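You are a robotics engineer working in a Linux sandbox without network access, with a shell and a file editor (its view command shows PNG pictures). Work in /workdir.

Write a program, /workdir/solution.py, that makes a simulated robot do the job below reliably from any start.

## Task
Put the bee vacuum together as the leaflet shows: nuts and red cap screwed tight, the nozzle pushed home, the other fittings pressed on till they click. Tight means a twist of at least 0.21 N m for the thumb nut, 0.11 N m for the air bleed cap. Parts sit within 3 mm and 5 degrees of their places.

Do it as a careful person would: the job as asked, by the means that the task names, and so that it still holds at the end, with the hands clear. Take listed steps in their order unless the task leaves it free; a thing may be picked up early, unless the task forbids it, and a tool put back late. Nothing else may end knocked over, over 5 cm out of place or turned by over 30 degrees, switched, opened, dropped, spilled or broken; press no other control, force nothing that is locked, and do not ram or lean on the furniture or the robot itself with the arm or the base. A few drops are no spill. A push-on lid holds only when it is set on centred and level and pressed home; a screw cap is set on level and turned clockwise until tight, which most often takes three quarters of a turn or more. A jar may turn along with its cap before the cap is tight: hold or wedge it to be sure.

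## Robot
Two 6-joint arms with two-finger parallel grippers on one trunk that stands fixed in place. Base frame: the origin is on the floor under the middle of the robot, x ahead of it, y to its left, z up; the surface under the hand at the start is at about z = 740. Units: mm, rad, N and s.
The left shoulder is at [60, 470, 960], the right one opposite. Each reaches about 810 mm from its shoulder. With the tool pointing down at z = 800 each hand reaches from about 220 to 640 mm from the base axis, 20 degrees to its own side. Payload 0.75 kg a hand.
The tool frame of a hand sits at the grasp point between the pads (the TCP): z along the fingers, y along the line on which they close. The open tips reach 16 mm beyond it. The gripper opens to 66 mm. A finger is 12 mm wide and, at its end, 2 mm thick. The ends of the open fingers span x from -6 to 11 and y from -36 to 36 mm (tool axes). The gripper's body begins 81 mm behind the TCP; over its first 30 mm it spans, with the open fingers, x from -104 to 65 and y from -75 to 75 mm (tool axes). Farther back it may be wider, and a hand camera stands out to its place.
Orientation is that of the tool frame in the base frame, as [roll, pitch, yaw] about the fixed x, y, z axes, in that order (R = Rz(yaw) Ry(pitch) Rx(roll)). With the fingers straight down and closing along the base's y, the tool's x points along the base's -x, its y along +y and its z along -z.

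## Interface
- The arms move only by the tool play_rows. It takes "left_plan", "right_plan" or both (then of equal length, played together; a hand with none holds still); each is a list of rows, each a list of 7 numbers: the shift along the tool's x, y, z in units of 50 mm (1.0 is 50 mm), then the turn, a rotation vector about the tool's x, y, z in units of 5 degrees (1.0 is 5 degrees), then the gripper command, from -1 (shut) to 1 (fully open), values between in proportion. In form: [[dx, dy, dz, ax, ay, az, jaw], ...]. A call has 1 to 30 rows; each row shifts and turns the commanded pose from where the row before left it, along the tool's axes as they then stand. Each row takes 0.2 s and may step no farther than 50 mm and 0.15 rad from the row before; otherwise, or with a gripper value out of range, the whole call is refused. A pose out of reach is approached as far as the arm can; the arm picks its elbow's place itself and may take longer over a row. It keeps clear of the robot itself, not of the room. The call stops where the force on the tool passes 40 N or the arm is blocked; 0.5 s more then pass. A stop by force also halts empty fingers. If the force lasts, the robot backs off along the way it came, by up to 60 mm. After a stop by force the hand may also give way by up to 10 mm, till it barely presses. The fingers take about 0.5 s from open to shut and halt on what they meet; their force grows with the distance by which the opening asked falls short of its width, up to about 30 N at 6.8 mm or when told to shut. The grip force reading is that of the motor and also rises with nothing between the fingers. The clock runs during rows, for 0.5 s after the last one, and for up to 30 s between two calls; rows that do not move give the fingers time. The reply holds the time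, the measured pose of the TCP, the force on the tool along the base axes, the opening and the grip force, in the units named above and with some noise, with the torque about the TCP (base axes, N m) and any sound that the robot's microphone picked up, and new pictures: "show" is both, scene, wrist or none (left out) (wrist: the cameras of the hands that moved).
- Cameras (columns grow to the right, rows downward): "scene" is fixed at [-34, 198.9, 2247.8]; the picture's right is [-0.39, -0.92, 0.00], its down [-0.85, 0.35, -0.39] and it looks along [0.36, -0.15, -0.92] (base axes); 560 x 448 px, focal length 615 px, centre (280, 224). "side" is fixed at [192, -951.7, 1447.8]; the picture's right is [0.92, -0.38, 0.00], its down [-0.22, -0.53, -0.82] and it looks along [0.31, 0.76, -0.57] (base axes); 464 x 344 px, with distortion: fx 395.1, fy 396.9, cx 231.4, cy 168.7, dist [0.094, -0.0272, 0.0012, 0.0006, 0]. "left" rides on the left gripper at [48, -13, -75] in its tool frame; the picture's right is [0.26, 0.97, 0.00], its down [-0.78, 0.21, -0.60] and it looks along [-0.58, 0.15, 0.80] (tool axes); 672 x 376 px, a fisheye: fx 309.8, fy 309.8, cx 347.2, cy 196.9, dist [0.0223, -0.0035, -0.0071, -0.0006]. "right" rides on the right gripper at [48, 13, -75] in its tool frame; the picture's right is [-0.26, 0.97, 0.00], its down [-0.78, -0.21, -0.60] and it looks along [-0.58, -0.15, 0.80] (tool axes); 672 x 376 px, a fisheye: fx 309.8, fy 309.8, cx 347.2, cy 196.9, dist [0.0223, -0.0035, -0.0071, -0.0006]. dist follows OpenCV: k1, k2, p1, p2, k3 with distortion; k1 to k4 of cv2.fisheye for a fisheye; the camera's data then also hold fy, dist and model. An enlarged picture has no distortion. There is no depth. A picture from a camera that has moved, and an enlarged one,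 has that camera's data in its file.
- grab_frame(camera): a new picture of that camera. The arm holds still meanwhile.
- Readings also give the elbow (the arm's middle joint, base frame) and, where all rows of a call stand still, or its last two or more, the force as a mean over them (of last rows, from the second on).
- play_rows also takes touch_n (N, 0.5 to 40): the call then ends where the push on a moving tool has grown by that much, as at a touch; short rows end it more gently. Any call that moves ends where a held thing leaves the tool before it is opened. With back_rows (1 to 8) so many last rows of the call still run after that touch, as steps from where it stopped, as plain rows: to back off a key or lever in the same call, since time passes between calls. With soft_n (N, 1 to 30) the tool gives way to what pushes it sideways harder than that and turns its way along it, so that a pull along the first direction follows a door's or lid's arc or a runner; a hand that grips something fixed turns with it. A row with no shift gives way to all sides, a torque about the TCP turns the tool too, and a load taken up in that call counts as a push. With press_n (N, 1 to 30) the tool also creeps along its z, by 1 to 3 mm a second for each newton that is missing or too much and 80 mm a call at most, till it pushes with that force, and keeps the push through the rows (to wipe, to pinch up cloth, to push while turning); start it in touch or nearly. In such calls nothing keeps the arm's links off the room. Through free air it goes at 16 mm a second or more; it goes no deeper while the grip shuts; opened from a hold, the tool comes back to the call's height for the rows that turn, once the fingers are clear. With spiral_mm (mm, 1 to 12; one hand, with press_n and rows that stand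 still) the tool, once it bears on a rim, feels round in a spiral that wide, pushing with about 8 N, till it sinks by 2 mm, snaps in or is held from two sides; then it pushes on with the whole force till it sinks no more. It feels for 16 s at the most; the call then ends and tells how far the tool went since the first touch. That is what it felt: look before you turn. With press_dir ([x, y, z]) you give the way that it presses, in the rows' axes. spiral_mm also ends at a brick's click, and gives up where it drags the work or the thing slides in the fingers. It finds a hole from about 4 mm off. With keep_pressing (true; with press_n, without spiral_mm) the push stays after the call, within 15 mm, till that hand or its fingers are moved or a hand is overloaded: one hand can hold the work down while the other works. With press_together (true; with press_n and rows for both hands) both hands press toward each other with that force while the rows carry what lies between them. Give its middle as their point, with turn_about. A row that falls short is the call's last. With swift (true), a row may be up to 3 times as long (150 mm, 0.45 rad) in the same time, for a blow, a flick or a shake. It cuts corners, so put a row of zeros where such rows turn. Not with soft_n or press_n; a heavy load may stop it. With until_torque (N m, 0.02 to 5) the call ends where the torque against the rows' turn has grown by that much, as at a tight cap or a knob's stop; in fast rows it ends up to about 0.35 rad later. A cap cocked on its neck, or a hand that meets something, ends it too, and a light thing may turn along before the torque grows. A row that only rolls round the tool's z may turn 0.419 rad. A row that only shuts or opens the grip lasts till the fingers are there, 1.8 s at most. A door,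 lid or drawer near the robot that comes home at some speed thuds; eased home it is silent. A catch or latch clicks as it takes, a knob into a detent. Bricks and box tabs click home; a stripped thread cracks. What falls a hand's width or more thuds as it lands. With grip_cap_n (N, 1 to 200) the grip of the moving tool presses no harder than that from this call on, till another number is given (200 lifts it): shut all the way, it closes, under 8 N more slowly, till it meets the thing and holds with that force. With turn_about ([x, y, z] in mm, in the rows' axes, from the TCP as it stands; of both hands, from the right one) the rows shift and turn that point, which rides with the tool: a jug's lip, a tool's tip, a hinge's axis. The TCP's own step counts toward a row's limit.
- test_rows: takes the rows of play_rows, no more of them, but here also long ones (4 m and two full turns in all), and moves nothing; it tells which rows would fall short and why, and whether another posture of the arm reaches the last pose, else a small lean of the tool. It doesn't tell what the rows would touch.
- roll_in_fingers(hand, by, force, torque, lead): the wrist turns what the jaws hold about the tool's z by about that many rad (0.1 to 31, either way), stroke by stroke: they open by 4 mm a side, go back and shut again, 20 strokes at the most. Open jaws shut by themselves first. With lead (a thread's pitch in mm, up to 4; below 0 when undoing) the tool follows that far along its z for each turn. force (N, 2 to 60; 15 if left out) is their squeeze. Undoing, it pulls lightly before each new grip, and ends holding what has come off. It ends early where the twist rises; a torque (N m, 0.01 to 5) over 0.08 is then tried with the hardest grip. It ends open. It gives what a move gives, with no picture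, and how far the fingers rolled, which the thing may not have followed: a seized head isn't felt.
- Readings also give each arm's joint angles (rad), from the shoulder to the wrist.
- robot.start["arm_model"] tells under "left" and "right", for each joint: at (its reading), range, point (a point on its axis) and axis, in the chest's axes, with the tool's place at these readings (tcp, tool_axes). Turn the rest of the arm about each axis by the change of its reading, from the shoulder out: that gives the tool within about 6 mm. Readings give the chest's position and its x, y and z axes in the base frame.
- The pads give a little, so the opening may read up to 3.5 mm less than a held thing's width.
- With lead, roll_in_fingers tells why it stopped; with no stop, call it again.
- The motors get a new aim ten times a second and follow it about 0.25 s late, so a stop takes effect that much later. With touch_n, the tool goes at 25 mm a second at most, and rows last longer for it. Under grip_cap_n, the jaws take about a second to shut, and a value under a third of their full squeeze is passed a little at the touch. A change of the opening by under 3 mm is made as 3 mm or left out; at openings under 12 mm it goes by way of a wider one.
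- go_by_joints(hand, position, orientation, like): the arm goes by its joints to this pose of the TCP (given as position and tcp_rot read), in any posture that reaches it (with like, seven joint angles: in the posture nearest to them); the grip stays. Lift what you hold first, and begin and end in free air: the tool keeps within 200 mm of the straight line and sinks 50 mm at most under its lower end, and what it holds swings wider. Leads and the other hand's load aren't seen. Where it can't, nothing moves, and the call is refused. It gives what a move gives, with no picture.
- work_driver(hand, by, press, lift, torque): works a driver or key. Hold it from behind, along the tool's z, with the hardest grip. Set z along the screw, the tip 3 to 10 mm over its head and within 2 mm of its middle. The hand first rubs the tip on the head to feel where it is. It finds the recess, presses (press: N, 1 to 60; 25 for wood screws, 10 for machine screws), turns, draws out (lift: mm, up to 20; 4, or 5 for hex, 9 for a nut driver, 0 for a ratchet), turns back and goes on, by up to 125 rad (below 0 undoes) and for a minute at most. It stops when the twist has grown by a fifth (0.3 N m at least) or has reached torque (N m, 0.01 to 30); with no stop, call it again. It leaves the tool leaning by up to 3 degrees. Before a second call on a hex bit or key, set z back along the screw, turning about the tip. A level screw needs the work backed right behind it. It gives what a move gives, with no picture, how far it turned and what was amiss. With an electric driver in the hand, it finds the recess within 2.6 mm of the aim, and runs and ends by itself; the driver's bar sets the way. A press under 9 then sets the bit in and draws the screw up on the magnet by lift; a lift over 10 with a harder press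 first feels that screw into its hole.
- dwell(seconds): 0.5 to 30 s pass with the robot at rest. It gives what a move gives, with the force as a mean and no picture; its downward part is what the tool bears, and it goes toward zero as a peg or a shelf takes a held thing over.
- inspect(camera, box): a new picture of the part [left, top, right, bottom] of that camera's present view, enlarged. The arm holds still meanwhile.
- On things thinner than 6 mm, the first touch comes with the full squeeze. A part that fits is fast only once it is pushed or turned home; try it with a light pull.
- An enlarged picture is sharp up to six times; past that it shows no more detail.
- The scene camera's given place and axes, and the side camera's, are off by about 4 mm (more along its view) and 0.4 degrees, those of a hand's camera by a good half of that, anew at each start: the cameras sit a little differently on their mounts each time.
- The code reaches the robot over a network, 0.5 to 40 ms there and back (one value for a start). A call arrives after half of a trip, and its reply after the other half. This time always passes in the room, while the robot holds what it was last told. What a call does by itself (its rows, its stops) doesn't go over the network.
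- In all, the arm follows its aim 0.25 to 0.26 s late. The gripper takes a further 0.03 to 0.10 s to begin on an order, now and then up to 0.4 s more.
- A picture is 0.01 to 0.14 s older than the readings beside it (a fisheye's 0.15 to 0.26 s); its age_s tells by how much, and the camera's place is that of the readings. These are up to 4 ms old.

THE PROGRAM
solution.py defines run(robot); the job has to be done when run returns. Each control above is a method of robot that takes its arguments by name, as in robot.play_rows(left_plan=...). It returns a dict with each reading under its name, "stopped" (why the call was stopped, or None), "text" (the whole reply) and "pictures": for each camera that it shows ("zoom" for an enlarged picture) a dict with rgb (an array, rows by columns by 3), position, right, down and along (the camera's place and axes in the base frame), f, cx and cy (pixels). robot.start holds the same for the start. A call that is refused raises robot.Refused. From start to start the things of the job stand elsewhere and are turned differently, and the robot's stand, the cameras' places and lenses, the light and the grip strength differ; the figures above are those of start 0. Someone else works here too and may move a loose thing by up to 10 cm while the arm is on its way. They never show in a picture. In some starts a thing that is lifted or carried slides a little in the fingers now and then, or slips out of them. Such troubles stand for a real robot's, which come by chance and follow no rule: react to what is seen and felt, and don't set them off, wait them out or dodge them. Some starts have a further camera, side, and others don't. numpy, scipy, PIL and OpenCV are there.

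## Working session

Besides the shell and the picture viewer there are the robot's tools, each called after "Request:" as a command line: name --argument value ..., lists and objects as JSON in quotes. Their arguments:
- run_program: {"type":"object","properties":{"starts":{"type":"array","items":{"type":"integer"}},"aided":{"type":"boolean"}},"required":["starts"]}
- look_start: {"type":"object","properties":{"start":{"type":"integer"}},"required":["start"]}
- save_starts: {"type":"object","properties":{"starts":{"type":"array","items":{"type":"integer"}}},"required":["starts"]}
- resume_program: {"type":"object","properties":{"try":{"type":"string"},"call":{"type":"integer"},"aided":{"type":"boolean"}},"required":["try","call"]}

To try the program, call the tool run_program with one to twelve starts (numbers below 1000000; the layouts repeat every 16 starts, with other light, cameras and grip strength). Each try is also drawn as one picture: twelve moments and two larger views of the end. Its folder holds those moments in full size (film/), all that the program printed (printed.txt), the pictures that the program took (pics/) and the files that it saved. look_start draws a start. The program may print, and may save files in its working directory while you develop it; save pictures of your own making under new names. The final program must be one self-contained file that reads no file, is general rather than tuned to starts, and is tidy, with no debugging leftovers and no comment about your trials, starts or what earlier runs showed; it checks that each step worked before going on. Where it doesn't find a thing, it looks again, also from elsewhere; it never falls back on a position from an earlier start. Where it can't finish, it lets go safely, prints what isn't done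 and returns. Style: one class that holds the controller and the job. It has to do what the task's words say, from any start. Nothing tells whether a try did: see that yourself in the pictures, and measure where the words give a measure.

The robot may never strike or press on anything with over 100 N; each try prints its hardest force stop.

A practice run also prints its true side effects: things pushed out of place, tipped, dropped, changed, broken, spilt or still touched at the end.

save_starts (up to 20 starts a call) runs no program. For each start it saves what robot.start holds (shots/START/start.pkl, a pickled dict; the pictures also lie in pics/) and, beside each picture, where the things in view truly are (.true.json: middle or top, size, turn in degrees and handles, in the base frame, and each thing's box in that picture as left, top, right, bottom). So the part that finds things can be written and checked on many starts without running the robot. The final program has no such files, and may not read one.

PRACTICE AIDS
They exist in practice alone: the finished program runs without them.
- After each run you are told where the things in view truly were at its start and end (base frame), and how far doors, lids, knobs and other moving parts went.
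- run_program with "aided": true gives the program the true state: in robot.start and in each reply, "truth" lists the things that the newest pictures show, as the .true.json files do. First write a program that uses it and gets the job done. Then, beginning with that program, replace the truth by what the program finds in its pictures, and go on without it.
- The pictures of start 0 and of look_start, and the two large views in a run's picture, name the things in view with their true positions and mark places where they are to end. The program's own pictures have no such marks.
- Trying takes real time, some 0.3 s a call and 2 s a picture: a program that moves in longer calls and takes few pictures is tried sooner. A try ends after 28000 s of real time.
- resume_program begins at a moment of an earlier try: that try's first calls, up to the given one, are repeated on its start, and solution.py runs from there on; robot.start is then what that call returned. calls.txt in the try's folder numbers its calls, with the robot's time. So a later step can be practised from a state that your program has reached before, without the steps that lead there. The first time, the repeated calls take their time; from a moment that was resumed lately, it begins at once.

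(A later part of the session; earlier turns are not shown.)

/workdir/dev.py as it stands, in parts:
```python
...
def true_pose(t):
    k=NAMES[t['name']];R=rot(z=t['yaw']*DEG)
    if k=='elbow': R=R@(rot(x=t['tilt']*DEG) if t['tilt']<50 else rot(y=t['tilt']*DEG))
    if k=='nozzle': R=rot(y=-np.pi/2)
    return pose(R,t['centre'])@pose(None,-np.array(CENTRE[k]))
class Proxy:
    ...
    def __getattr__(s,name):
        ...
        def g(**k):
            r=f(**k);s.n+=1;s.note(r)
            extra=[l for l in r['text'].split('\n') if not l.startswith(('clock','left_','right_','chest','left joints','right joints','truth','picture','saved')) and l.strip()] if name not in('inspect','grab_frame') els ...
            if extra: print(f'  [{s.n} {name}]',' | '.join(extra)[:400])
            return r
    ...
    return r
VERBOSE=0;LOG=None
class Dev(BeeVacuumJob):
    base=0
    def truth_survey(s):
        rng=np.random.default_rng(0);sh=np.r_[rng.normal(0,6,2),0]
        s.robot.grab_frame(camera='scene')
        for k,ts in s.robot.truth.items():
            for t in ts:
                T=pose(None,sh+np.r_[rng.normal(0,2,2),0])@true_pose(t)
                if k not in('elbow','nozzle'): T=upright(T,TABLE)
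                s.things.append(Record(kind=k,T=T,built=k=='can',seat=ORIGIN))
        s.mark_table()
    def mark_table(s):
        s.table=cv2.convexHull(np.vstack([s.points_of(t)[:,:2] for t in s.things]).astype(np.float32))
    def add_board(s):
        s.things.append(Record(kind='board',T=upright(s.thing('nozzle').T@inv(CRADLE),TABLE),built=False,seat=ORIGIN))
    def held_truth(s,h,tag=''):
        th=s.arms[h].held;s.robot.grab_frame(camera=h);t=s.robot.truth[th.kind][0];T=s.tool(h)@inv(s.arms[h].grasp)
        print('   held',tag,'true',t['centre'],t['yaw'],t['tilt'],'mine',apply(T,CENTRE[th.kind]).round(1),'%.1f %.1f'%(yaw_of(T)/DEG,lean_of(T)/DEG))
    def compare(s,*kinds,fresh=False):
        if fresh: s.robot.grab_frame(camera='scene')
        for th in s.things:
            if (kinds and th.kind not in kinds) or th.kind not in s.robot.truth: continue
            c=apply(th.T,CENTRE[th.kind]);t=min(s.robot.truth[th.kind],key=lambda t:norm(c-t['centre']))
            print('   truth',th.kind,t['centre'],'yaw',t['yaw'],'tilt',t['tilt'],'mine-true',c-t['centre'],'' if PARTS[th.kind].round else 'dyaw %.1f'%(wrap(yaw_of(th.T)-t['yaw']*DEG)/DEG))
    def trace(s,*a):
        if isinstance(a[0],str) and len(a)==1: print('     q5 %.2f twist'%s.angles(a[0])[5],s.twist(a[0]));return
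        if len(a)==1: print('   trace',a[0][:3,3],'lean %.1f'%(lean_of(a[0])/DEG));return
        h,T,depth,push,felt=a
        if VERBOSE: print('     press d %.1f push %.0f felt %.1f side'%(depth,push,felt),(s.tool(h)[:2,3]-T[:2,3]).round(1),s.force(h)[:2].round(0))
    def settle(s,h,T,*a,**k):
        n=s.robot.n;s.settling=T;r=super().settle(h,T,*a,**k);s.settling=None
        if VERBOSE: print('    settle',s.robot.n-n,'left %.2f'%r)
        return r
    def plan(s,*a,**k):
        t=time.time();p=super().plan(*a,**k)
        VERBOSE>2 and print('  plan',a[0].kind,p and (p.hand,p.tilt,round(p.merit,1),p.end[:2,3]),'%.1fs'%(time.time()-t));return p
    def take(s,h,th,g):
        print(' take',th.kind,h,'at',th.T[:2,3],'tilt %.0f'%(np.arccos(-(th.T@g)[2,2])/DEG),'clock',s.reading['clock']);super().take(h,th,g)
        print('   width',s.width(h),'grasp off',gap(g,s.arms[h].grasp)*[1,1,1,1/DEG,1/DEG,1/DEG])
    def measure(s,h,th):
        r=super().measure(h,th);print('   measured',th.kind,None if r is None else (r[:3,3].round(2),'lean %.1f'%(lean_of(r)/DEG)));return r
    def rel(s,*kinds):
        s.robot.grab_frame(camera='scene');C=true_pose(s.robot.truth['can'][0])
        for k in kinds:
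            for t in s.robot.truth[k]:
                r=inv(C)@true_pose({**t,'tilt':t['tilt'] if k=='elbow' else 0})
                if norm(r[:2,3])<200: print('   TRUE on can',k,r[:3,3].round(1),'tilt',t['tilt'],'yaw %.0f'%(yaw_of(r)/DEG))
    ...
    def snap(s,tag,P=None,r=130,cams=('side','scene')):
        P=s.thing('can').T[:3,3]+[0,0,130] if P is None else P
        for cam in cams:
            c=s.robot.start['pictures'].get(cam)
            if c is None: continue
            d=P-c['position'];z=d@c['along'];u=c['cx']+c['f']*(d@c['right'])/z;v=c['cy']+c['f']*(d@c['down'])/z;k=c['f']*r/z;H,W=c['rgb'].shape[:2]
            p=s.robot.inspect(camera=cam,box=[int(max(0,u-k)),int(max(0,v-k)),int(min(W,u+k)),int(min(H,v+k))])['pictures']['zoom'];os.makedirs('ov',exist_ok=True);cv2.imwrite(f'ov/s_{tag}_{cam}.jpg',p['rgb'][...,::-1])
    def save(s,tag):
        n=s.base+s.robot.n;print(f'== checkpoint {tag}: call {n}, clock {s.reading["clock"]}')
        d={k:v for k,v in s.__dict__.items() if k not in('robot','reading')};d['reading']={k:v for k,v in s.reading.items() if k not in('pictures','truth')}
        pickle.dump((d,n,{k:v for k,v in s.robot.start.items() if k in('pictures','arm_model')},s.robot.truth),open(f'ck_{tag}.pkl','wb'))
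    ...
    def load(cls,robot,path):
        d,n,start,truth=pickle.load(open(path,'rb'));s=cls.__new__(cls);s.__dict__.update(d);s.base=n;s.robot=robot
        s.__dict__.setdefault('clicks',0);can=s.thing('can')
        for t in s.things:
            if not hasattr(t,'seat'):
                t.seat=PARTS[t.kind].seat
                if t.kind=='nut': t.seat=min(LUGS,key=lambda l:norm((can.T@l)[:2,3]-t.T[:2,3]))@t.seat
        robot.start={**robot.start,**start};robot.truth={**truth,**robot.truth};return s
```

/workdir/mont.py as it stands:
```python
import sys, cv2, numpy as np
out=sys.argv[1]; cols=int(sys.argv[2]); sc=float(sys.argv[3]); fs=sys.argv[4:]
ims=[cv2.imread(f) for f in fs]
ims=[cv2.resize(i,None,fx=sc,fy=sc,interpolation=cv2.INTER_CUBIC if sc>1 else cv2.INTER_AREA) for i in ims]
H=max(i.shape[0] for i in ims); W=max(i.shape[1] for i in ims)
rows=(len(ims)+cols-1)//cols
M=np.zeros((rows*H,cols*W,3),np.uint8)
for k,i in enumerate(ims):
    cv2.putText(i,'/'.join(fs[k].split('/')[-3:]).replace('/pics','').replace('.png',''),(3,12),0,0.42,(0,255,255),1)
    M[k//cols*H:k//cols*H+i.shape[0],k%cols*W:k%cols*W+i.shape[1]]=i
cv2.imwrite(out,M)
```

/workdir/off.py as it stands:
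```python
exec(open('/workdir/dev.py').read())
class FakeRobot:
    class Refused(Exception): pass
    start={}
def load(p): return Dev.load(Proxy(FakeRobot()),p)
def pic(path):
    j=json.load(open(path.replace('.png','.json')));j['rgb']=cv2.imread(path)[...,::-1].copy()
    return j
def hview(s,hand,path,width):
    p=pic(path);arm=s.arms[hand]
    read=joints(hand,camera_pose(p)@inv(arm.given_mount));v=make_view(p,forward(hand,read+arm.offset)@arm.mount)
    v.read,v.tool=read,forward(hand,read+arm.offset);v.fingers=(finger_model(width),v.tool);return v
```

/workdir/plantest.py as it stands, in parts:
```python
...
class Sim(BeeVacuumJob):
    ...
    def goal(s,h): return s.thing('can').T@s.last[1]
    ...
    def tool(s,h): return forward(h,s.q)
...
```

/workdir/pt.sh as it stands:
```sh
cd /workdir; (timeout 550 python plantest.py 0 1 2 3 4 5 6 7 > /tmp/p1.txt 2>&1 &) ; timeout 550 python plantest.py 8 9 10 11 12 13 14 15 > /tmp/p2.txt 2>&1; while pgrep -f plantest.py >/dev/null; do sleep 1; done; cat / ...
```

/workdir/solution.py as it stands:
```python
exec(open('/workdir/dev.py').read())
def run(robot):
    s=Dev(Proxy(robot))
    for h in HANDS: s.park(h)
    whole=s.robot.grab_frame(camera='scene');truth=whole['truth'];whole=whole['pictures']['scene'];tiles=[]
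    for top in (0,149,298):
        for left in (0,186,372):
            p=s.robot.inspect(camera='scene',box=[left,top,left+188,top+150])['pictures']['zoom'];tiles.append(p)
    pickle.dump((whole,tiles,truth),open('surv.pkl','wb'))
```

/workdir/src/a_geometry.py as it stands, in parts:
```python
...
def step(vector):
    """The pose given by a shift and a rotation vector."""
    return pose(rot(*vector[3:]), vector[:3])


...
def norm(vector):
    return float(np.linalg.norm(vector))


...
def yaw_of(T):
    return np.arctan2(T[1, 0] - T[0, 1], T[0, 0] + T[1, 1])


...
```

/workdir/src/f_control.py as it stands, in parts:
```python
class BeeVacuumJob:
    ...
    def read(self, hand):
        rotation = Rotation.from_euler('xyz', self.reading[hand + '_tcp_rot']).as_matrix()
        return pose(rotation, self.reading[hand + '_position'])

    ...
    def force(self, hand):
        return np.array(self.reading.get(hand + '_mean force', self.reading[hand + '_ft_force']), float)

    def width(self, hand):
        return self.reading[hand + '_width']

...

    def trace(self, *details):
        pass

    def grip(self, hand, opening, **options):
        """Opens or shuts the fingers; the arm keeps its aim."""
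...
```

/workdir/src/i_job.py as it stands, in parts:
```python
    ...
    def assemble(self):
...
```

```bash
cd /workdir
python - <<'E'
s=open('dev.py').read()
a=s.index("class Dev(BeeVacuumJob):");b=s.index("    def held_truth(")
s=s[:a]+'''class Dev(BeeVacuumJob):
    base=0;done=0;stop_after=99
    def steps(s):
        def wrap_(k,name,f):
            def g():
                print(f'# {k} {name}: call {s.base+s.robot.n} clock {s.reading["clock"]:.0f} cpu {time.process_time():.0f} ov{len(FITS)}',flush=True)
                f();s.done=k+1
                if s.robot.truth and k<2: s.compare('can','plate','nut',fresh=True)
                elif s.robot.truth and name.split()[0] not in('checking',): s.rel(*[kd for kd in PARTS if kd==name or (kd in('nut','cap') and kd in name.split())])
                s.save('%02d'%s.done)
            return g
        return [(name,wrap_(k,name,f)) for k,(name,f) in enumerate(super().steps())][s.done:s.stop_after+1]
    def attempt(s,step):
        def g():
            try: step()
            except (RuntimeError,s.robot.Refused) as e:
                tb=traceback.extract_tb(e.__traceback__);print(f'!! call {s.base+s.robot.n} ov{len(FITS)}','>'.join(f.name for f in tb[2:]),e,flush=True)
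                if STRICT: s.snap('fail');raise SystemError
                raise
        return super().attempt(g)
    def shift(s,th,plan):
        print(' shift',th.kind,plan.hand,'to',plan.end[:2,3].round());super().shift(th,plan)
    def insert(s,h,*a):
        r=super().insert(h,*a);print('   inserted, short %.1f'%r,'clicks',s.clicks);return r
'''+s[b:]
s=s.replace("def measure(s,h,th):\n        r=super().measure(h,th);","def measure(s,h,th,base):\n        r=super().measure(h,th,base);")
s=s.replace("VERBOSE=0;LOG=None","VERBOSE=0;LOG=None;STRICT=0")
a=s.index("    def plan(s,*a,**k):");b=s.index("    def take(s,h,th,g):");s=s[:a]+s[b:]
s=s.replace("""print(f'== checkpoint {tag}: call {n}, clock {s.reading["clock"]}')""","pass")
a=s.index("        s.__dict__.setdefault('clicks',0)");b=s.index("        robot.start={**robot.start");s=s[:a]+s[b:]
s=s.replace("def trace(s,*a):\n","def trace(s,*a):\n        if not VERBOSE: return\n")
s=s.replace("""    def rel(s,*kinds):
        s.robot.grab_frame(camera='scene');C=true_pose(s.robot.truth['can'][0])""","""    def rel(s,*kinds):
        s.robot.grab_frame(camera='scene');C=true_pose(s.robot.truth['can'][0])
        if not kinds: print('   TRUE can',C[:3,3].round(1),'yaw %.0f'%(yaw_of(C)/DEG))""")
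s=s.replace("if extra: print(","if extra and (VERBOSE or r.get('stopped') or 'heard' in r['text'] or 'reach' in r['text']): print(")
s+='''
def main(robot,ck=None,stop_after=99):
    r=Proxy(robot);s=Dev.load(r,ck) if ck else Dev(r);s.stop_after=stop_after
    try: s.assemble()
    except SystemError: pass
    print('end: call',s.base+r.n,'clock',s.reading['clock'],'cpu %.0f'%time.process_time())
'''
open('dev.py','w').write(s)
E
cat > mk.sh <<'E'
# mk.sh final | dev "extra python" "main args"
cd /workdir
if [ "$1" = final ]; then cat src/*.py | python -c "
import sys,re
s=sys.stdin.read()
s=s.replace('    def trace(self, *details):\n        pass\n\n','');s=re.sub(r' *self\.trace\(.*\)\n','',s);print(s,end='')" > solution.py
else printf "exec(open('/workdir/dev.py').read())\n$2\ndef run(robot): main(robot,$3)\n" > solution.py; fi
E
bash mk.sh dev "STRICT=1" ""; cat solution.py
```

```text
exec(open('/workdir/dev.py').read())
STRICT=1
def run(robot): main(robot,)
```

Request:
run_program --starts '[5,12]' --aided true

```text
start 5: the program ran to its end; ended at 706 s after 422 calls; force stops 0; side effects: bv nut1 is still touched; picture: runs/056_start5/film.png
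truly, at the start (base frame, mm): vacuum can middle [441.0, 139.0, 808.0], turned -89.0 degrees; mesh catch cage middle [489.0, 317.0, 790.0], turned -89.0 degrees; seal ring middle [326.0, 364.0, 744.0], turned -3.0 degrees; vacuum top plate middle [404.0, -108.0, 753.0], turned 6.0 degrees; fan filter middle [395.0, 588.0, 749.0], turned -158.0 degrees; suction nozzle middle [400.0, -284.0, 765.0], turned -90.0 degrees; catch cage top middle [638.0, 438.0, 751.0], turned -59.0 degrees; thumb nut middle [440.0, 513.0, 748.0], turned 3.0 degrees; thumb nut middle [615.0, 224.0, 748.0], turned 99.0 degrees; thumb nut middle [242.0, 170.0, 748.0], turned -84.0 degrees; air bleed cap middle [531.0, 672.0, 748.0], turned -39.0 degrees; fan motor middle [638.0, 118.0, 777.0], turned 76.0 degrees; exhaust muffler middle [427.0, -416.0, 753.0], turned 130.0 degrees; battery pack middle [573.0, -90.0, 765.0], turned 178.0 degrees; inlet elbow middle [557.0, -377.0, 761.0], turned 55.0 degrees
truly, at the end (base frame, mm): vacuum can middle [391.0, 158.0, 808.0], turned -65.0 degrees; mesh catch cage middle [379.0, 154.0, 796.0], turned -72.0 degrees; seal ring middle [381.0, 154.0, 859.0], turned 10.0 degrees; vacuum top plate middle [393.0, 158.0, 876.0], turned -65.0 degrees; fan filter middle [395.0, 588.0, 749.0], turned -158.0 degrees; suction nozzle middle [400.0, -284.0, 765.0], turned -90.0 degrees; catch cage top middle [379.0, 154.0, 851.0], turned -82.0 degrees; thumb nut middle [310.0, 214.0, 910.0], turned 113.0 degrees; thumb nut middle [615.0, 224.0, 748.0], turned 99.0 degrees; thumb nut middle [468.0, 195.0, 879.0], turned -18.0 degrees; air bleed cap middle [531.0, 672.0, 748.0], turned -39.0 degrees; fan motor middle [638.0, 118.0, 777.0], turned 76.0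 degrees; exhaust muffler middle [427.0, -416.0, 753.0], turned 130.0 degrees; battery pack middle [573.0, -90.0, 765.0], turned 178.0 degrees; inlet elbow middle [557.0, -377.0, 761.0], turned 55.0 degrees; honeycomb pack middle [350.0, -810.0, 753.0], turned -86.0 degrees
5 clock 17 cpu 9 ov0
   truth can [441.0, 139.0, 808.0] yaw -89.0 tilt 0 mine-true [ 5.7   0.41 -0.27] dyaw 0.5
   truth plate [404.0, -108.0, 753.0] yaw 6.0 tilt 0 mine-true [ 4.74 -0.21 -0.01] dyaw -0.1
   truth nut [242.0, 170.0, 748.0] yaw -84.0 tilt 0 mine-true [5.88 0.82 0.  ] 
   truth nut [440.0, 513.0, 748.0] yaw 3.0 tilt 0 mine-true [ 6.16 -2.6   0.01] 
   truth nut [615.0, 224.0, 748.0] yaw 99.0 tilt 0 mine-true [ 4.05 -1.91  0.01] 
# 2 cage: call 54 clock 143 cpu 23 ov14
 take cage left at [494.23 315.6 ] tilt 0 clock 157.8
   width 1.3 grasp off [-1.54  0.52  0.78 -0.25  0.16  0.2 ]
   inserted, short -0.0 clicks 0
   measured cage (array([-1.73,  0.06,  5.18]), 'lean 0.3')
   TRUE on can cage [-1.2  0.5  6. ] tilt 0 yaw -7
# 3 cage top: call 107 clock 213 cpu 27 ov27
 take cage top left at [642.85 434.88] tilt 0 clock 213.4
   width 28.1 grasp off [ 0.48 -0.08  2.06 -0.05  0.22  0.04]
  [134 play_rows] heard: snap
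   inserted, short -0.3 clicks 1
   measured cage top (array([-1.54, -0.57, 99.87]), 'lean 0.1')
   TRUE on can cage top [ -1.2   0.5 100. ] tilt 0 yaw -17
# 4 ring: call 140 clock 257 cpu 31 ov37
 take ring left at [331.64 363.73] tilt 0 clock 261.8
   width 5.6 grasp off [ 0.77  0.31 -0.07  0.12 -0.51  0.15]
   inserted, short 1.5 clicks 1
   measured ring (array([ -0.5 ,   0.94, 115.39]), 'lean 0.0')
   TRUE on can ring [ -1.2   1.5 115. ] tilt 0 yaw 75
# 5 placing the can: call 173 clock 300 cpu 33 ov48
 shift nut left to [419. 343.]
 take nut left at [247.88 170.82] tilt 0 clock 299.8
   width 27.1 grasp off [ 0.77  0.28 -0.46  0.48  0.28 -1.61]
   haul left left [-1.35 -2.67 -3.75 -0.04 -0.98  1.77] clock 355.0
   TRUE can [370.6 130.8 740. ] yaw -58
# 6 plate: call 210 clock 360 cpu 39 ov55
 take plate right at [ 410.13 -121.64] tilt 34 clock 374.7
   width 29.0 grasp off [-1.58 -0.07  0.56 -0.36  0.04  0.08]
   inserted, short -1.9 clicks 1
   measured plate (array([  0.83,  -0.43, 122.62]), 'lean 0.1')
   TRUE on can plate [  0.8  -0.5 122.8] tilt 0 yaw 0
# 7 nut 1: call 251 clock 423 cpu 43 ov66
 take nut left at [418.97 343.45] tilt 0 clock 423.4
   width 27.1 grasp off [ 0.66  0.45  0.06  1.24 -0.01 -0.35]
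   TRUE on can nut [  0.1  98.  131. ] tilt 0 yaw 46
# 8 nut 2: call 315 clock 538 cpu 45 ov81
 take nut left at [446.16 510.4 ] tilt 0 clock 538.2
   width 25.7 grasp off [-0.09  0.21  0.19  0.4  -0.08  0.04]
!! call 420 ov119 start_nut>start_thread the nut does not take on its thread
end: call 422 clock 705.8 cpu 60

start 12: the program ran to its end; ended at 415 s after 234 calls; force stops 0; side effects: none; picture: runs/056_start12/film.png
truly, at the start (base frame, mm): vacuum can middle [409.0, -63.0, 808.0], turned -93.0 degrees; mesh catch cage middle [640.0, 67.0, 790.0], turned -4.0 degrees; seal ring middle [332.0, 152.0, 744.0], turned -92.0 degrees; vacuum top plate middle [353.0, -327.0, 753.0], turned -85.0 degrees; fan filter middle [288.0, 320.0, 749.0], turned -69.0 degrees; suction nozzle middle [400.0, -484.0, 765.0], turned -90.0 degrees; catch cage top middle [532.0, 308.0, 751.0], turned 77.0 degrees; thumb nut middle [410.0, 361.0, 748.0], turned 57.0 degrees; thumb nut middle [374.0, 513.0, 748.0], turned -99.0 degrees; thumb nut middle [373.0, 303.0, 748.0], turned -124.0 degrees; air bleed cap middle [367.0, 425.0, 748.0], turned -96.0 degrees; fan motor middle [589.0, -75.0, 777.0], turned -146.0 degrees; exhaust muffler middle [567.0, -219.0, 753.0], turned 39.0 degrees; battery pack middle [536.0, -355.0, 765.0], turned 110.0 degrees; inlet elbow middle [544.0, -573.0, 761.0], turned 94.0 degrees
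truly, at the end (base frame, mm): vacuum can middle [379.0, 135.0, 808.0], turned -60.0 degrees; mesh catch cage middle [368.0, 128.0, 796.0], turned -8.0 degrees; seal ring middle [367.0, 127.0, 859.0], turned -134.0 degrees; vacuum top plate middle [352.0, -326.0, 753.0], turned -84.0 degrees; fan filter middle [288.0, 320.0, 749.0], turned -69.0 degrees; suction nozzle middle [400.0, -484.0, 765.0], turned -90.0 degrees; catch cage top middle [368.0, 128.0, 851.0], turned 61.0 degrees; thumb nut middle [410.0, 361.0, 748.0], turned 57.0 degrees; thumb nut middle [374.0, 513.0, 748.0], turned -99.0 degrees; thumb nut middle [373.0, 303.0, 748.0], turned -124.0 degrees; air bleed cap middle [367.0, 425.0, 748.0], turned -96.0 degrees; fan motor middle [589.0, -75.0, 777.0], turned -146.0 degrees; exhaust muffler middle [567.0, -219.0, 753.0], turned 39.0 degrees; battery pack middle [536.0, -355.0, 765.0], turned 110.0 degrees; inlet elbow middle [544.0, -573.0, 761.0], turned 94.0 degrees; bee vacuum leaflet middle [763.0, -297.0, 873.0], turned -89.0 degrees
true [-10.07  -0.41   0.09] dyaw -0.3
   truth nut [373.0, 303.0, 748.0] yaw -124.0 tilt 0 mine-true [-10.08  -0.42   0.01] 
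   truth nut [374.0, 513.0, 748.0] yaw -99.0 tilt 0 mine-true [-10.33  -0.55  -0.  ] 
   truth nut [410.0, 361.0, 748.0] yaw 57.0 tilt 0 mine-true [-9.91 -0.38  0.01] 
# 1 calibrating the arms: call 15 clock 17 cpu 9 ov0
   truth can [409.0, -63.0, 808.0] yaw -93.0 tilt 0 mine-true [ 1.58 -2.56 -0.08] dyaw -0.5
   truth plate [353.0, -327.0, 753.0] yaw -85.0 tilt 0 mine-true [-2.35 -0.48  0.09] dyaw -0.9
   truth nut [373.0, 303.0, 748.0] yaw -124.0 tilt 0 mine-true [ 0.42 -1.18  0.01] 
   truth nut [374.0, 513.0, 748.0] yaw -99.0 tilt 0 mine-true [ 0.16 -1.3  -0.  ] 
   truth nut [410.0, 361.0, 748.0] yaw 57.0 tilt 0 mine-true [ 0.58 -1.14  0.01] 
# 2 cage: call 54 clock 142 cpu 23 ov14
 shift cage left to [ 269. -138.]
 take cage left at [640.76  65.81] tilt 34 clock 141.8
   width 2.4 grasp off [ 0.2   0.57 -1.21  0.43  0.53 -0.57]
 take cage right at [ 271.26 -139.48] tilt 0 clock 202.3
   width 2.0 grasp off [-2.36 -0.54  0.29 -0.73 -0.25 -0.06]
   inserted, short -0.5 clicks 0
   measured cage (array([-0.13,  0.87,  4.87]), 'lean 0.3')
   TRUE on can cage [-0.3  0.5  6. ] tilt 0 yaw 52
# 3 cage top: call 131 clock 254 cpu 30 ov31
 take cage top left at [532.27 306.28] tilt 24 clock 254.2
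   width 28.5 grasp off [-0.72  0.02 -0.45  0.13 -0.27 -0.13]
  [165 play_rows] heard: snap
   inserted, short -0.4 clicks 1
   measured cage top (array([ 1.12,  1.09, 99.92]), 'lean 0.2')
   TRUE on can cage top [  1.6   1.6 100. ] tilt 0 yaw 121
# 4 ring: call 171 clock 308 cpu 33 ov41
 take ring left at [334.4  150.32] tilt 0 clock 314.0
   width 6.0 grasp off [-5.2   0.24 -1.05  0.61  0.25  0.43]
   inserted, short -0.8 clicks 1
   measured ring (array([  0.25,  -0.52, 112.61]), 'lean 0.7')
   TRUE on can ring [  0.5  -0.5 115. ] tilt 0 yaw -74
# 5 placing the can: call 202 clock 352 cpu 37 ov52
   haul left left [-1.46  0.09 -2.32 -0.27  0.14 -0.2 ] clock 376.6
   TRUE can [367.3 128.2 740. ] yaw -60
# 6 plate: call 219 clock 381 cpu 40 ov55
 take plate right at [ 337.18 -328.45] tilt 34 clock 396.7
  [232 play_rows] stopped in row 7 (right hand): the held thing left the tool; the commanded pose is now the measured one
!! call 232 ov58 put_on>fetch>take>take>glide>follow>follow the right arm was stopped: stopped in row 7 (right hand): the held thing left the tool; the commanded pose is now the measured one
end: call 234 clock 415.1 cpu 42
```

```bash
cd /workdir/runs/056_start5; sed -n '365,372p' calls.txt | cut -c1-200; ls ov | tail -5; cd ov; python /workdir/mont.py /tmp/a.jpg 5 0.5 081.jpg 083.jpg 084.jpg 085.jpg 086.jpg 087.jpg 088.jpg 089.jpg 090.jpg 091.jpg 092.jpg 093.jpg 094.jpg 095.jpg s_fail_scene.jpg; cd ../../056_start12; tail -8 calls.txt | cut -c1-250; cd ov; python /workdir/mont.py /tmp/b.jpg 4 0.5 055.jpg 056.jpg 057.jpg s_fail_*.jpg
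```

```text
365 619.2 s inspect
366 621.8 s play_rows
367 625.5 s play_rows
368 627.9 s play_rows
369 627.9 s inspect
370 628.0 s inspect
371 628.1 s inspect
372 631.8 s play_rows
116.jpg
117.jpg
118.jpg
s_fail_scene.jpg
s_fail_side.jpg
227 408.9 s play_rows
228 408.9 s inspect
229 409.8 s play_rows
230 412.1 s play_rows
231 413.4 s play_rows
232 415.1 s play_rows
233 415.1 s inspect
234 415.1 s inspect
```

View /tmp/a.jpg

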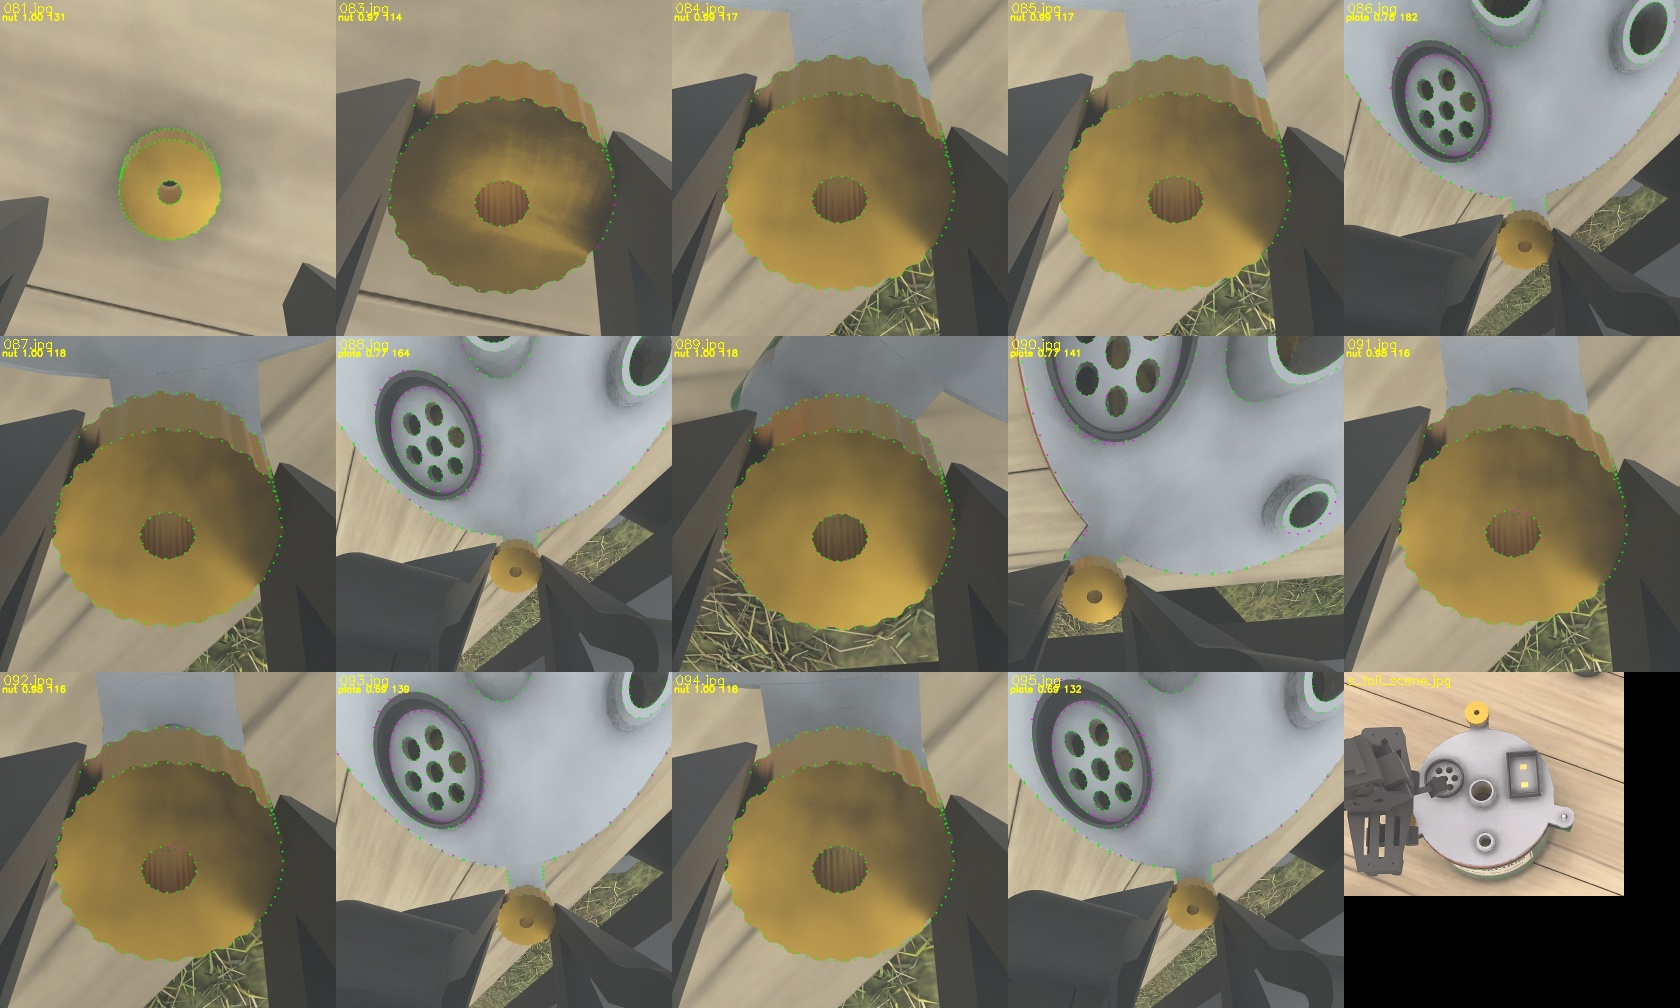

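View /tmp/b.jpg

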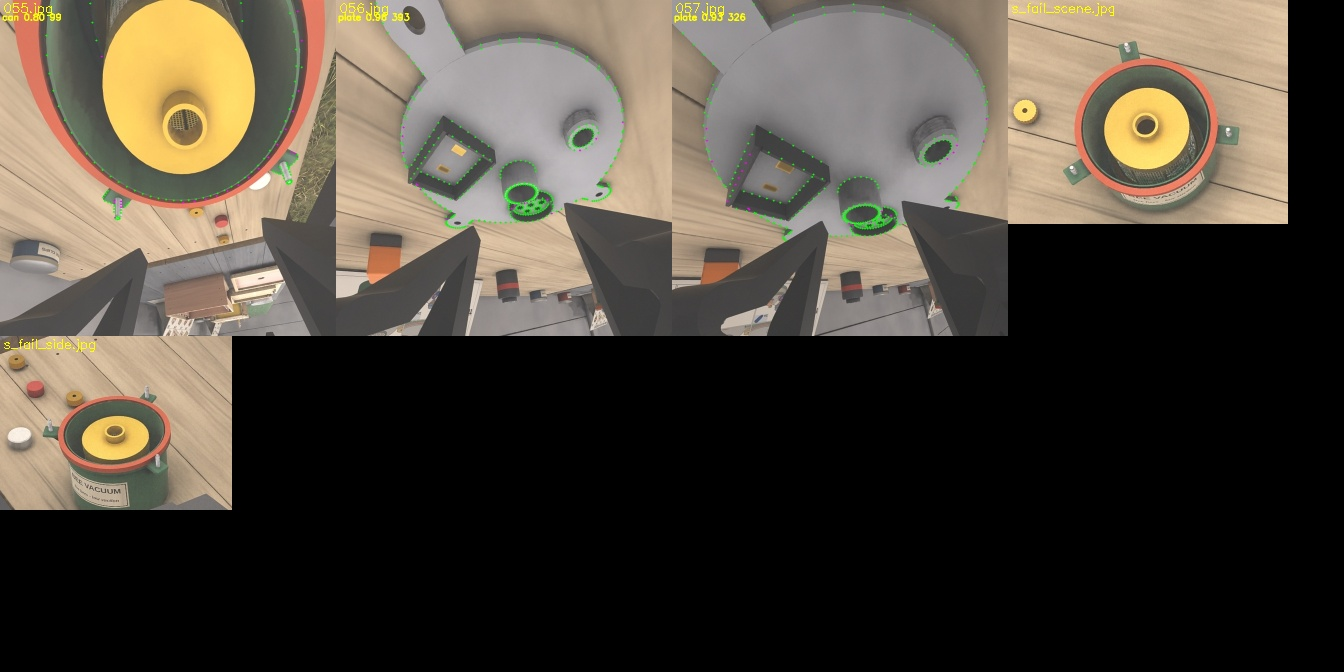

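```bash
cd /workdir; bash mk.sh dev "STRICT=1;VERBOSE=1" "'/workdir/runs/056_start5/ck_08.pkl',8"; python -c "
import pickle;exec(open('off.py').read());print(pickle.load(open('runs/056_start5/ck_08.pkl','rb'))[1])"
```

```text
315
```

Request:
resume_program --try "056_start5" --call 315 --aided true

```text
start 5: the program ran to its end; ended at 673 s after 68 calls; force stops 0; side effects: none; picture: runs/057_start5/film.png
truly, at the start (base frame, mm): vacuum can middle [441.0, 139.0, 808.0], turned -89.0 degrees; mesh catch cage middle [489.0, 317.0, 790.0], turned -89.0 degrees; seal ring middle [326.0, 364.0, 744.0], turned -3.0 degrees; vacuum top plate middle [404.0, -108.0, 753.0], turned 6.0 degrees; fan filter middle [395.0, 588.0, 749.0], turned -158.0 degrees; suction nozzle middle [400.0, -284.0, 765.0], turned -90.0 degrees; catch cage top middle [638.0, 438.0, 751.0], turned -59.0 degrees; thumb nut middle [440.0, 513.0, 748.0], turned 3.0 degrees; thumb nut middle [615.0, 224.0, 748.0], turned 99.0 degrees; thumb nut middle [242.0, 170.0, 748.0], turned -84.0 degrees; air bleed cap middle [531.0, 672.0, 748.0], turned -39.0 degrees; fan motor middle [638.0, 118.0, 777.0], turned 76.0 degrees; exhaust muffler middle [427.0, -416.0, 753.0], turned 130.0 degrees; battery pack middle [573.0, -90.0, 765.0], turned 178.0 degrees; inlet elbow middle [557.0, -377.0, 761.0], turned 55.0 degrees
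truly, at the end (base frame, mm): vacuum can middle [377.0, 166.0, 808.0], turned -63.0 degrees; mesh catch cage middle [365.0, 162.0, 796.0], turned -71.0 degrees; seal ring middle [367.0, 162.0, 859.0], turned 11.0 degrees; vacuum top plate middle [378.0, 167.0, 876.0], turned -63.0 degrees; fan filter middle [395.0, 588.0, 749.0], turned -158.0 degrees; suction nozzle middle [400.0, -284.0, 765.0], turned -90.0 degrees; catch cage top middle [365.0, 162.0, 851.0], turned -81.0 degrees; thumb nut middle [294.0, 227.0, 879.0], turned 81.0 degrees; thumb nut middle [615.0, 224.0, 748.0], turned 99.0 degrees; thumb nut middle [453.0, 205.0, 879.0], turned -17.0 degrees; air bleed cap middle [531.0, 672.0, 748.0], turned -39.0 degrees; fan motor middle [638.0, 118.0, 777.0], turned 76.0 degrees; exhaust muffler middle [427.0, -416.0, 753.0], turned 130.0 degrees; battery pack middle [573.0, -90.0, 765.0], turned 178.0 degrees; inlet elbow middle [557.0, -377.0, 761.0], turned 55.0 degrees; honeycomb pack middle [350.0, -810.0, 753.0], turned -86.0 degrees
# 8 nut 2: call 315 clock 538 cpu 1 ov0
 take nut left at [446.16 510.4 ] tilt 0 clock 538.2
    fit ov000 nut 1.00 n131 [443.8 510.6 744.1] lean 0.1
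    fit ov001 nut 0.98 n128 [443.7 510.8 743.7] lean 0.4
    settle 1 left 1.51
    settle 0 left 0.85
    fit ov002 nut 0.98 n116 [443.5 510.4 766.5] lean 0.5
   width 25.7 grasp off [ 1.25  0.08 -0.26 -0.18  0.14 -0.13]
    fit ov003 nut 0.98 n116 [322.5 219.7 900.1] lean 1.0
    fit ov004 nut 0.97 n115 [322.4 219.7 900.1] lean 1.0
    fit ov005 plate 0.73 n158 [387.1 150.9 862.9] lean 0.2
    fit ov006 nut 0.99 n117 [322.3 219.7 884.4] lean 1.5
    fit ov007 plate 0.75 n154 [386.9 151.2 863. ] lean 0.2
    settle 2 left 0.40
     press d -7.7 push 0 felt 2.7 side [-0.5 -0.6] [-1.  0.]
     press d -7.6 push 0 felt 14.2 side [-0.3 -0.6] [-4.  3.]
    fit ov008 nut 0.98 n116 [317.1 222.1 876.7] lean 0.4
    fit ov009 plate 0.80 n129 [387.1 153.4 863.5] lean 0.5
   trace [-1.46  0.01  6.7 ] lean 0.4
    fit ov010 nut 0.99 n130 [315.9 221.1 876.4] lean 0.4
    settle 1 left 0.79
    fit ov011 nut 0.99 n131 [311.3 222.5 875.9] lean 0.1
    settle 5 left 1.07
    fit ov012 nut 0.98 n128 [307.5 223.3 874.7] lean 0.2
    settle 1 left 0.49
    fit ov013 nut 0.98 n129 [304.  223.8 873.6] lean 0.3
    settle 1 left 0.62
    fit ov014 plate 0.77 n219 [373.5 159.9 863. ] lean 0.4
   TRUE on can nut [-92.  -32.8 131. ] tilt 0 yaw 144
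   TRUE on can nut [ -0.2  98.9 131. ] tilt 0 yaw 46
The bee vacuum is put together.
end: call 383 clock 672.5 cpu 4
```

```bash
cd /workdir; cat > exp1.py <<'E'
_pr=Dev.play_rows
def pr(s,h,rows,**k):
    _pr(s,h,rows,**k);rows=np.array(rows);T=s.tool(h)
    nut=[t for t in s.things if t.kind=='nut' and t.T[2,3]>850 and norm(t.T[:2,3]-T[:2,3])<30]
    if nut:
        s.robot.grab_frame(camera='scene');c=s.robot.truth['can'][0]
        print('  n%d roll %.1f jaw %.0f tcp'%(len(rows),rows[:,5].sum()*5*DEG,s.width(h)),T[:3,3].round(1),'lean %.1f'%(np.arccos(-T[2,2])/DEG),'goal-',(s.goal(h)[:3,3]-T[:3,3]).round(1),'F',s.force(h).round(0),'can',c['centre'],c['yaw'])
Dev.play_rows=pr
E
bash mk.sh dev "STRICT=1;exec(open('/workdir/exp1.py').read())" "'/workdir/runs/056_start5/ck_08.pkl',8"
```

```text
(no output)
```

Request:
resume_program --try "056_start5" --call 315 --aided true

```text
start 5: the program ran to its end; ended at 730 s after 161 calls; force stops 0; side effects: none; picture: runs/058_start5/film.png
truly, at the start (base frame, mm): vacuum can middle [441.0, 139.0, 808.0], turned -89.0 degrees; mesh catch cage middle [489.0, 317.0, 790.0], turned -89.0 degrees; seal ring middle [326.0, 364.0, 744.0], turned -3.0 degrees; vacuum top plate middle [404.0, -108.0, 753.0], turned 6.0 degrees; fan filter middle [395.0, 588.0, 749.0], turned -158.0 degrees; suction nozzle middle [400.0, -284.0, 765.0], turned -90.0 degrees; catch cage top middle [638.0, 438.0, 751.0], turned -59.0 degrees; thumb nut middle [440.0, 513.0, 748.0], turned 3.0 degrees; thumb nut middle [615.0, 224.0, 748.0], turned 99.0 degrees; thumb nut middle [242.0, 170.0, 748.0], turned -84.0 degrees; air bleed cap middle [531.0, 672.0, 748.0], turned -39.0 degrees; fan motor middle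 [638.0, 118.0, 777.0], turned 76.0 degrees; exhaust muffler middle [427.0, -416.0, 753.0], turned 130.0 degrees; battery pack middle [573.0, -90.0, 765.0], turned 178.0 degrees; inlet elbow middle [557.0, -377.0, 761.0], turned 55.0 degrees
truly, at the end (base frame, mm): vacuum can middle [382.0, 166.0, 808.0], turned -64.0 degrees; mesh catch cage middle [370.0, 162.0, 796.0], turned -73.0 degrees; seal ring middle [371.0, 162.0, 859.0], turned 10.0 degrees; vacuum top plate middle [383.0, 166.0, 876.0], turned -64.0 degrees; fan filter middle [395.0, 588.0, 749.0], turned -158.0 degrees; suction nozzle middle [400.0, -284.0, 765.0], turned -90.0 degrees; catch cage top middle [370.0, 162.0, 851.0], turned -82.0 degrees; thumb nut middle [300.0, 229.0, 879.0], turned -15.0 degrees; thumb nut middle [615.0, 224.0, 748.0], turned 99.0 degrees; thumb nut middle [458.0, 203.0, 879.0], turned -18.0 degrees; air bleed cap middle [531.0, 672.0, 748.0], turned -39.0 degrees; fan motor middle [638.0, 118.0, 777.0], turned 76.0 degrees; exhaust muffler middle [427.0, -416.0, 753.0], turned 130.0 degrees; battery pack middle [573.0, -90.0, 765.0], turned 178.0 degrees; inlet elbow middle [557.0, -377.0, 761.0], turned 55.0 degrees; honeycomb pack middle [350.0, -810.0, 753.0], turned -86.0 degrees
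0.4 goal- [ 1.3 -1.6  0.7] F [ 0. -1. -1.] can [388.0, 162.0, 808.0] -65.0
  n2 roll -0.0 jaw 43 tcp [314.3 223.2 896.4] lean 0.2 goal- [-0.7 -0.4 -0. ] F [ 2. -2. -0.] can [388.0, 162.0, 808.0] -65.0
  n3 roll 0.0 jaw 26 tcp [312.9 222.7 896.1] lean 0.3 goal- [0.7 0.1 0.3] F [ 2. -1.  1.] can [388.0, 163.0, 808.0] -65.0
  n25 roll 5.5 jaw 26 tcp [311.6 223.6 895.6] lean 0.3 goal- [ 2.  -0.8  0.8] F [ 1. -1. -1.] can [385.0, 164.0, 808.0] -64.0
  n3 roll 0.0 jaw 43 tcp [311.6 223.5 895.7] lean 0.3 goal- [ 2.  -0.7  0.7] F [ 1. -1. -1.] can [385.0, 164.0, 808.0] -64.0
  n16 roll -5.5 jaw 43 tcp [311.6 223.4 896. ] lean 0.3 goal- [ 2.  -0.7  0.4] F [-0.  0. -1.] can [385.0, 164.0, 808.0] -64.0
  n2 roll -0.0 jaw 43 tcp [310.1 223.6 894.9] lean 0.2 goal- [-0.1 -0.3  0.3] F [ 3. -1.  0.] can [385.0, 164.0, 808.0] -64.0
  n3 roll 0.0 jaw 26 tcp [309.1 223.  894.7] lean 0.2 goal- [0.9 0.3 0.5] F [ 1. -1. -0.] can [385.0, 164.0, 808.0] -64.0
  n25 roll 5.5 jaw 26 tcp [307.6 224.  894.2] lean 0.2 goal- [ 2.5 -0.7  1. ] F [ 1. -1. -1.] can [382.0, 165.0, 808.0] -63.0
  n3 roll 0.0 jaw 44 tcp [307.7 223.8 894.4] lean 0.2 goal- [ 2.4 -0.5  0.8] F [ 0.  0. -2.] can [382.0, 165.0, 808.0] -63.0
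  n16 roll -5.5 jaw 44 tcp [307.9 223.9 895.1] lean 0.4 goal- [ 2.2 -0.6  0.1] F [ 0. -1. -0.] can [382.0, 165.0, 808.0] -63.0
  n2 roll -0.0 jaw 44 tcp [307.5 223.1 894.7] lean 0.4 goal- [-0.8  0.4 -0.2] F [ 1. -2.  0.] can [382.0, 165.0, 808.0] -63.0
  n1 roll 0.0 jaw 44 tcp [306.2 222.6 894.7] lean 0.1 goal- [-0.3  1.3 -0.5] F [ 1. -1.  0.] can [382.0, 165.0, 808.0] -63.0
  n1 roll -0.0 jaw 44 tcp [306.  222.7 894.6] lean 0.1 goal- [ 0.4  2.  -0.6] F [ 0. -1. -0.] can [382.0, 165.0, 808.0] -63.0
  n1 roll -0.0 jaw 44 tcp [306.5 224.  894. ] lean 0.1 goal- [0.6 1.5 0. ] F [ 1. -1. -1.] can [382.0, 165.0, 808.0] -63.0
  n3 roll 0.0 jaw 26 tcp [305.6 224.6 894.3] lean 0.2 goal- [ 1.1 -1.1  0.2] F [ 2. -2. -0.] can [382.0, 165.0, 808.0] -63.0
  n25 roll 5.5 jaw 26 tcp [306.7 227.6 893.8] lean 0.6 goal- [-0.  -4.1  0.6] F [ 2. -1. -0.] can [382.0, 166.0, 808.0] -64.0
  n3 roll 0.0 jaw 43 tcp [306.2 227.1 893.9] lean 0.6 goal- [ 0.5 -3.6  0.5] F [ 0. -0. -1.] can [382.0, 166.0, 808.0] -64.0
  n8 roll -0.0 jaw 43 tcp [306.1 229.  936.3] lean 0.7 goal- [ 0.1 -1.9  2.6] F [-0. -0. -2.] can [382.0, 166.0, 808.0] -64.0
   TRUE on can nut [-92.6 -32.6 131. ] tilt 0 yaw 49
   TRUE on can nut [  0.1  98.  131. ] tilt 0 yaw 46
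The bee vacuum is put together.
end: call 476 clock 729.5 cpu 13
```

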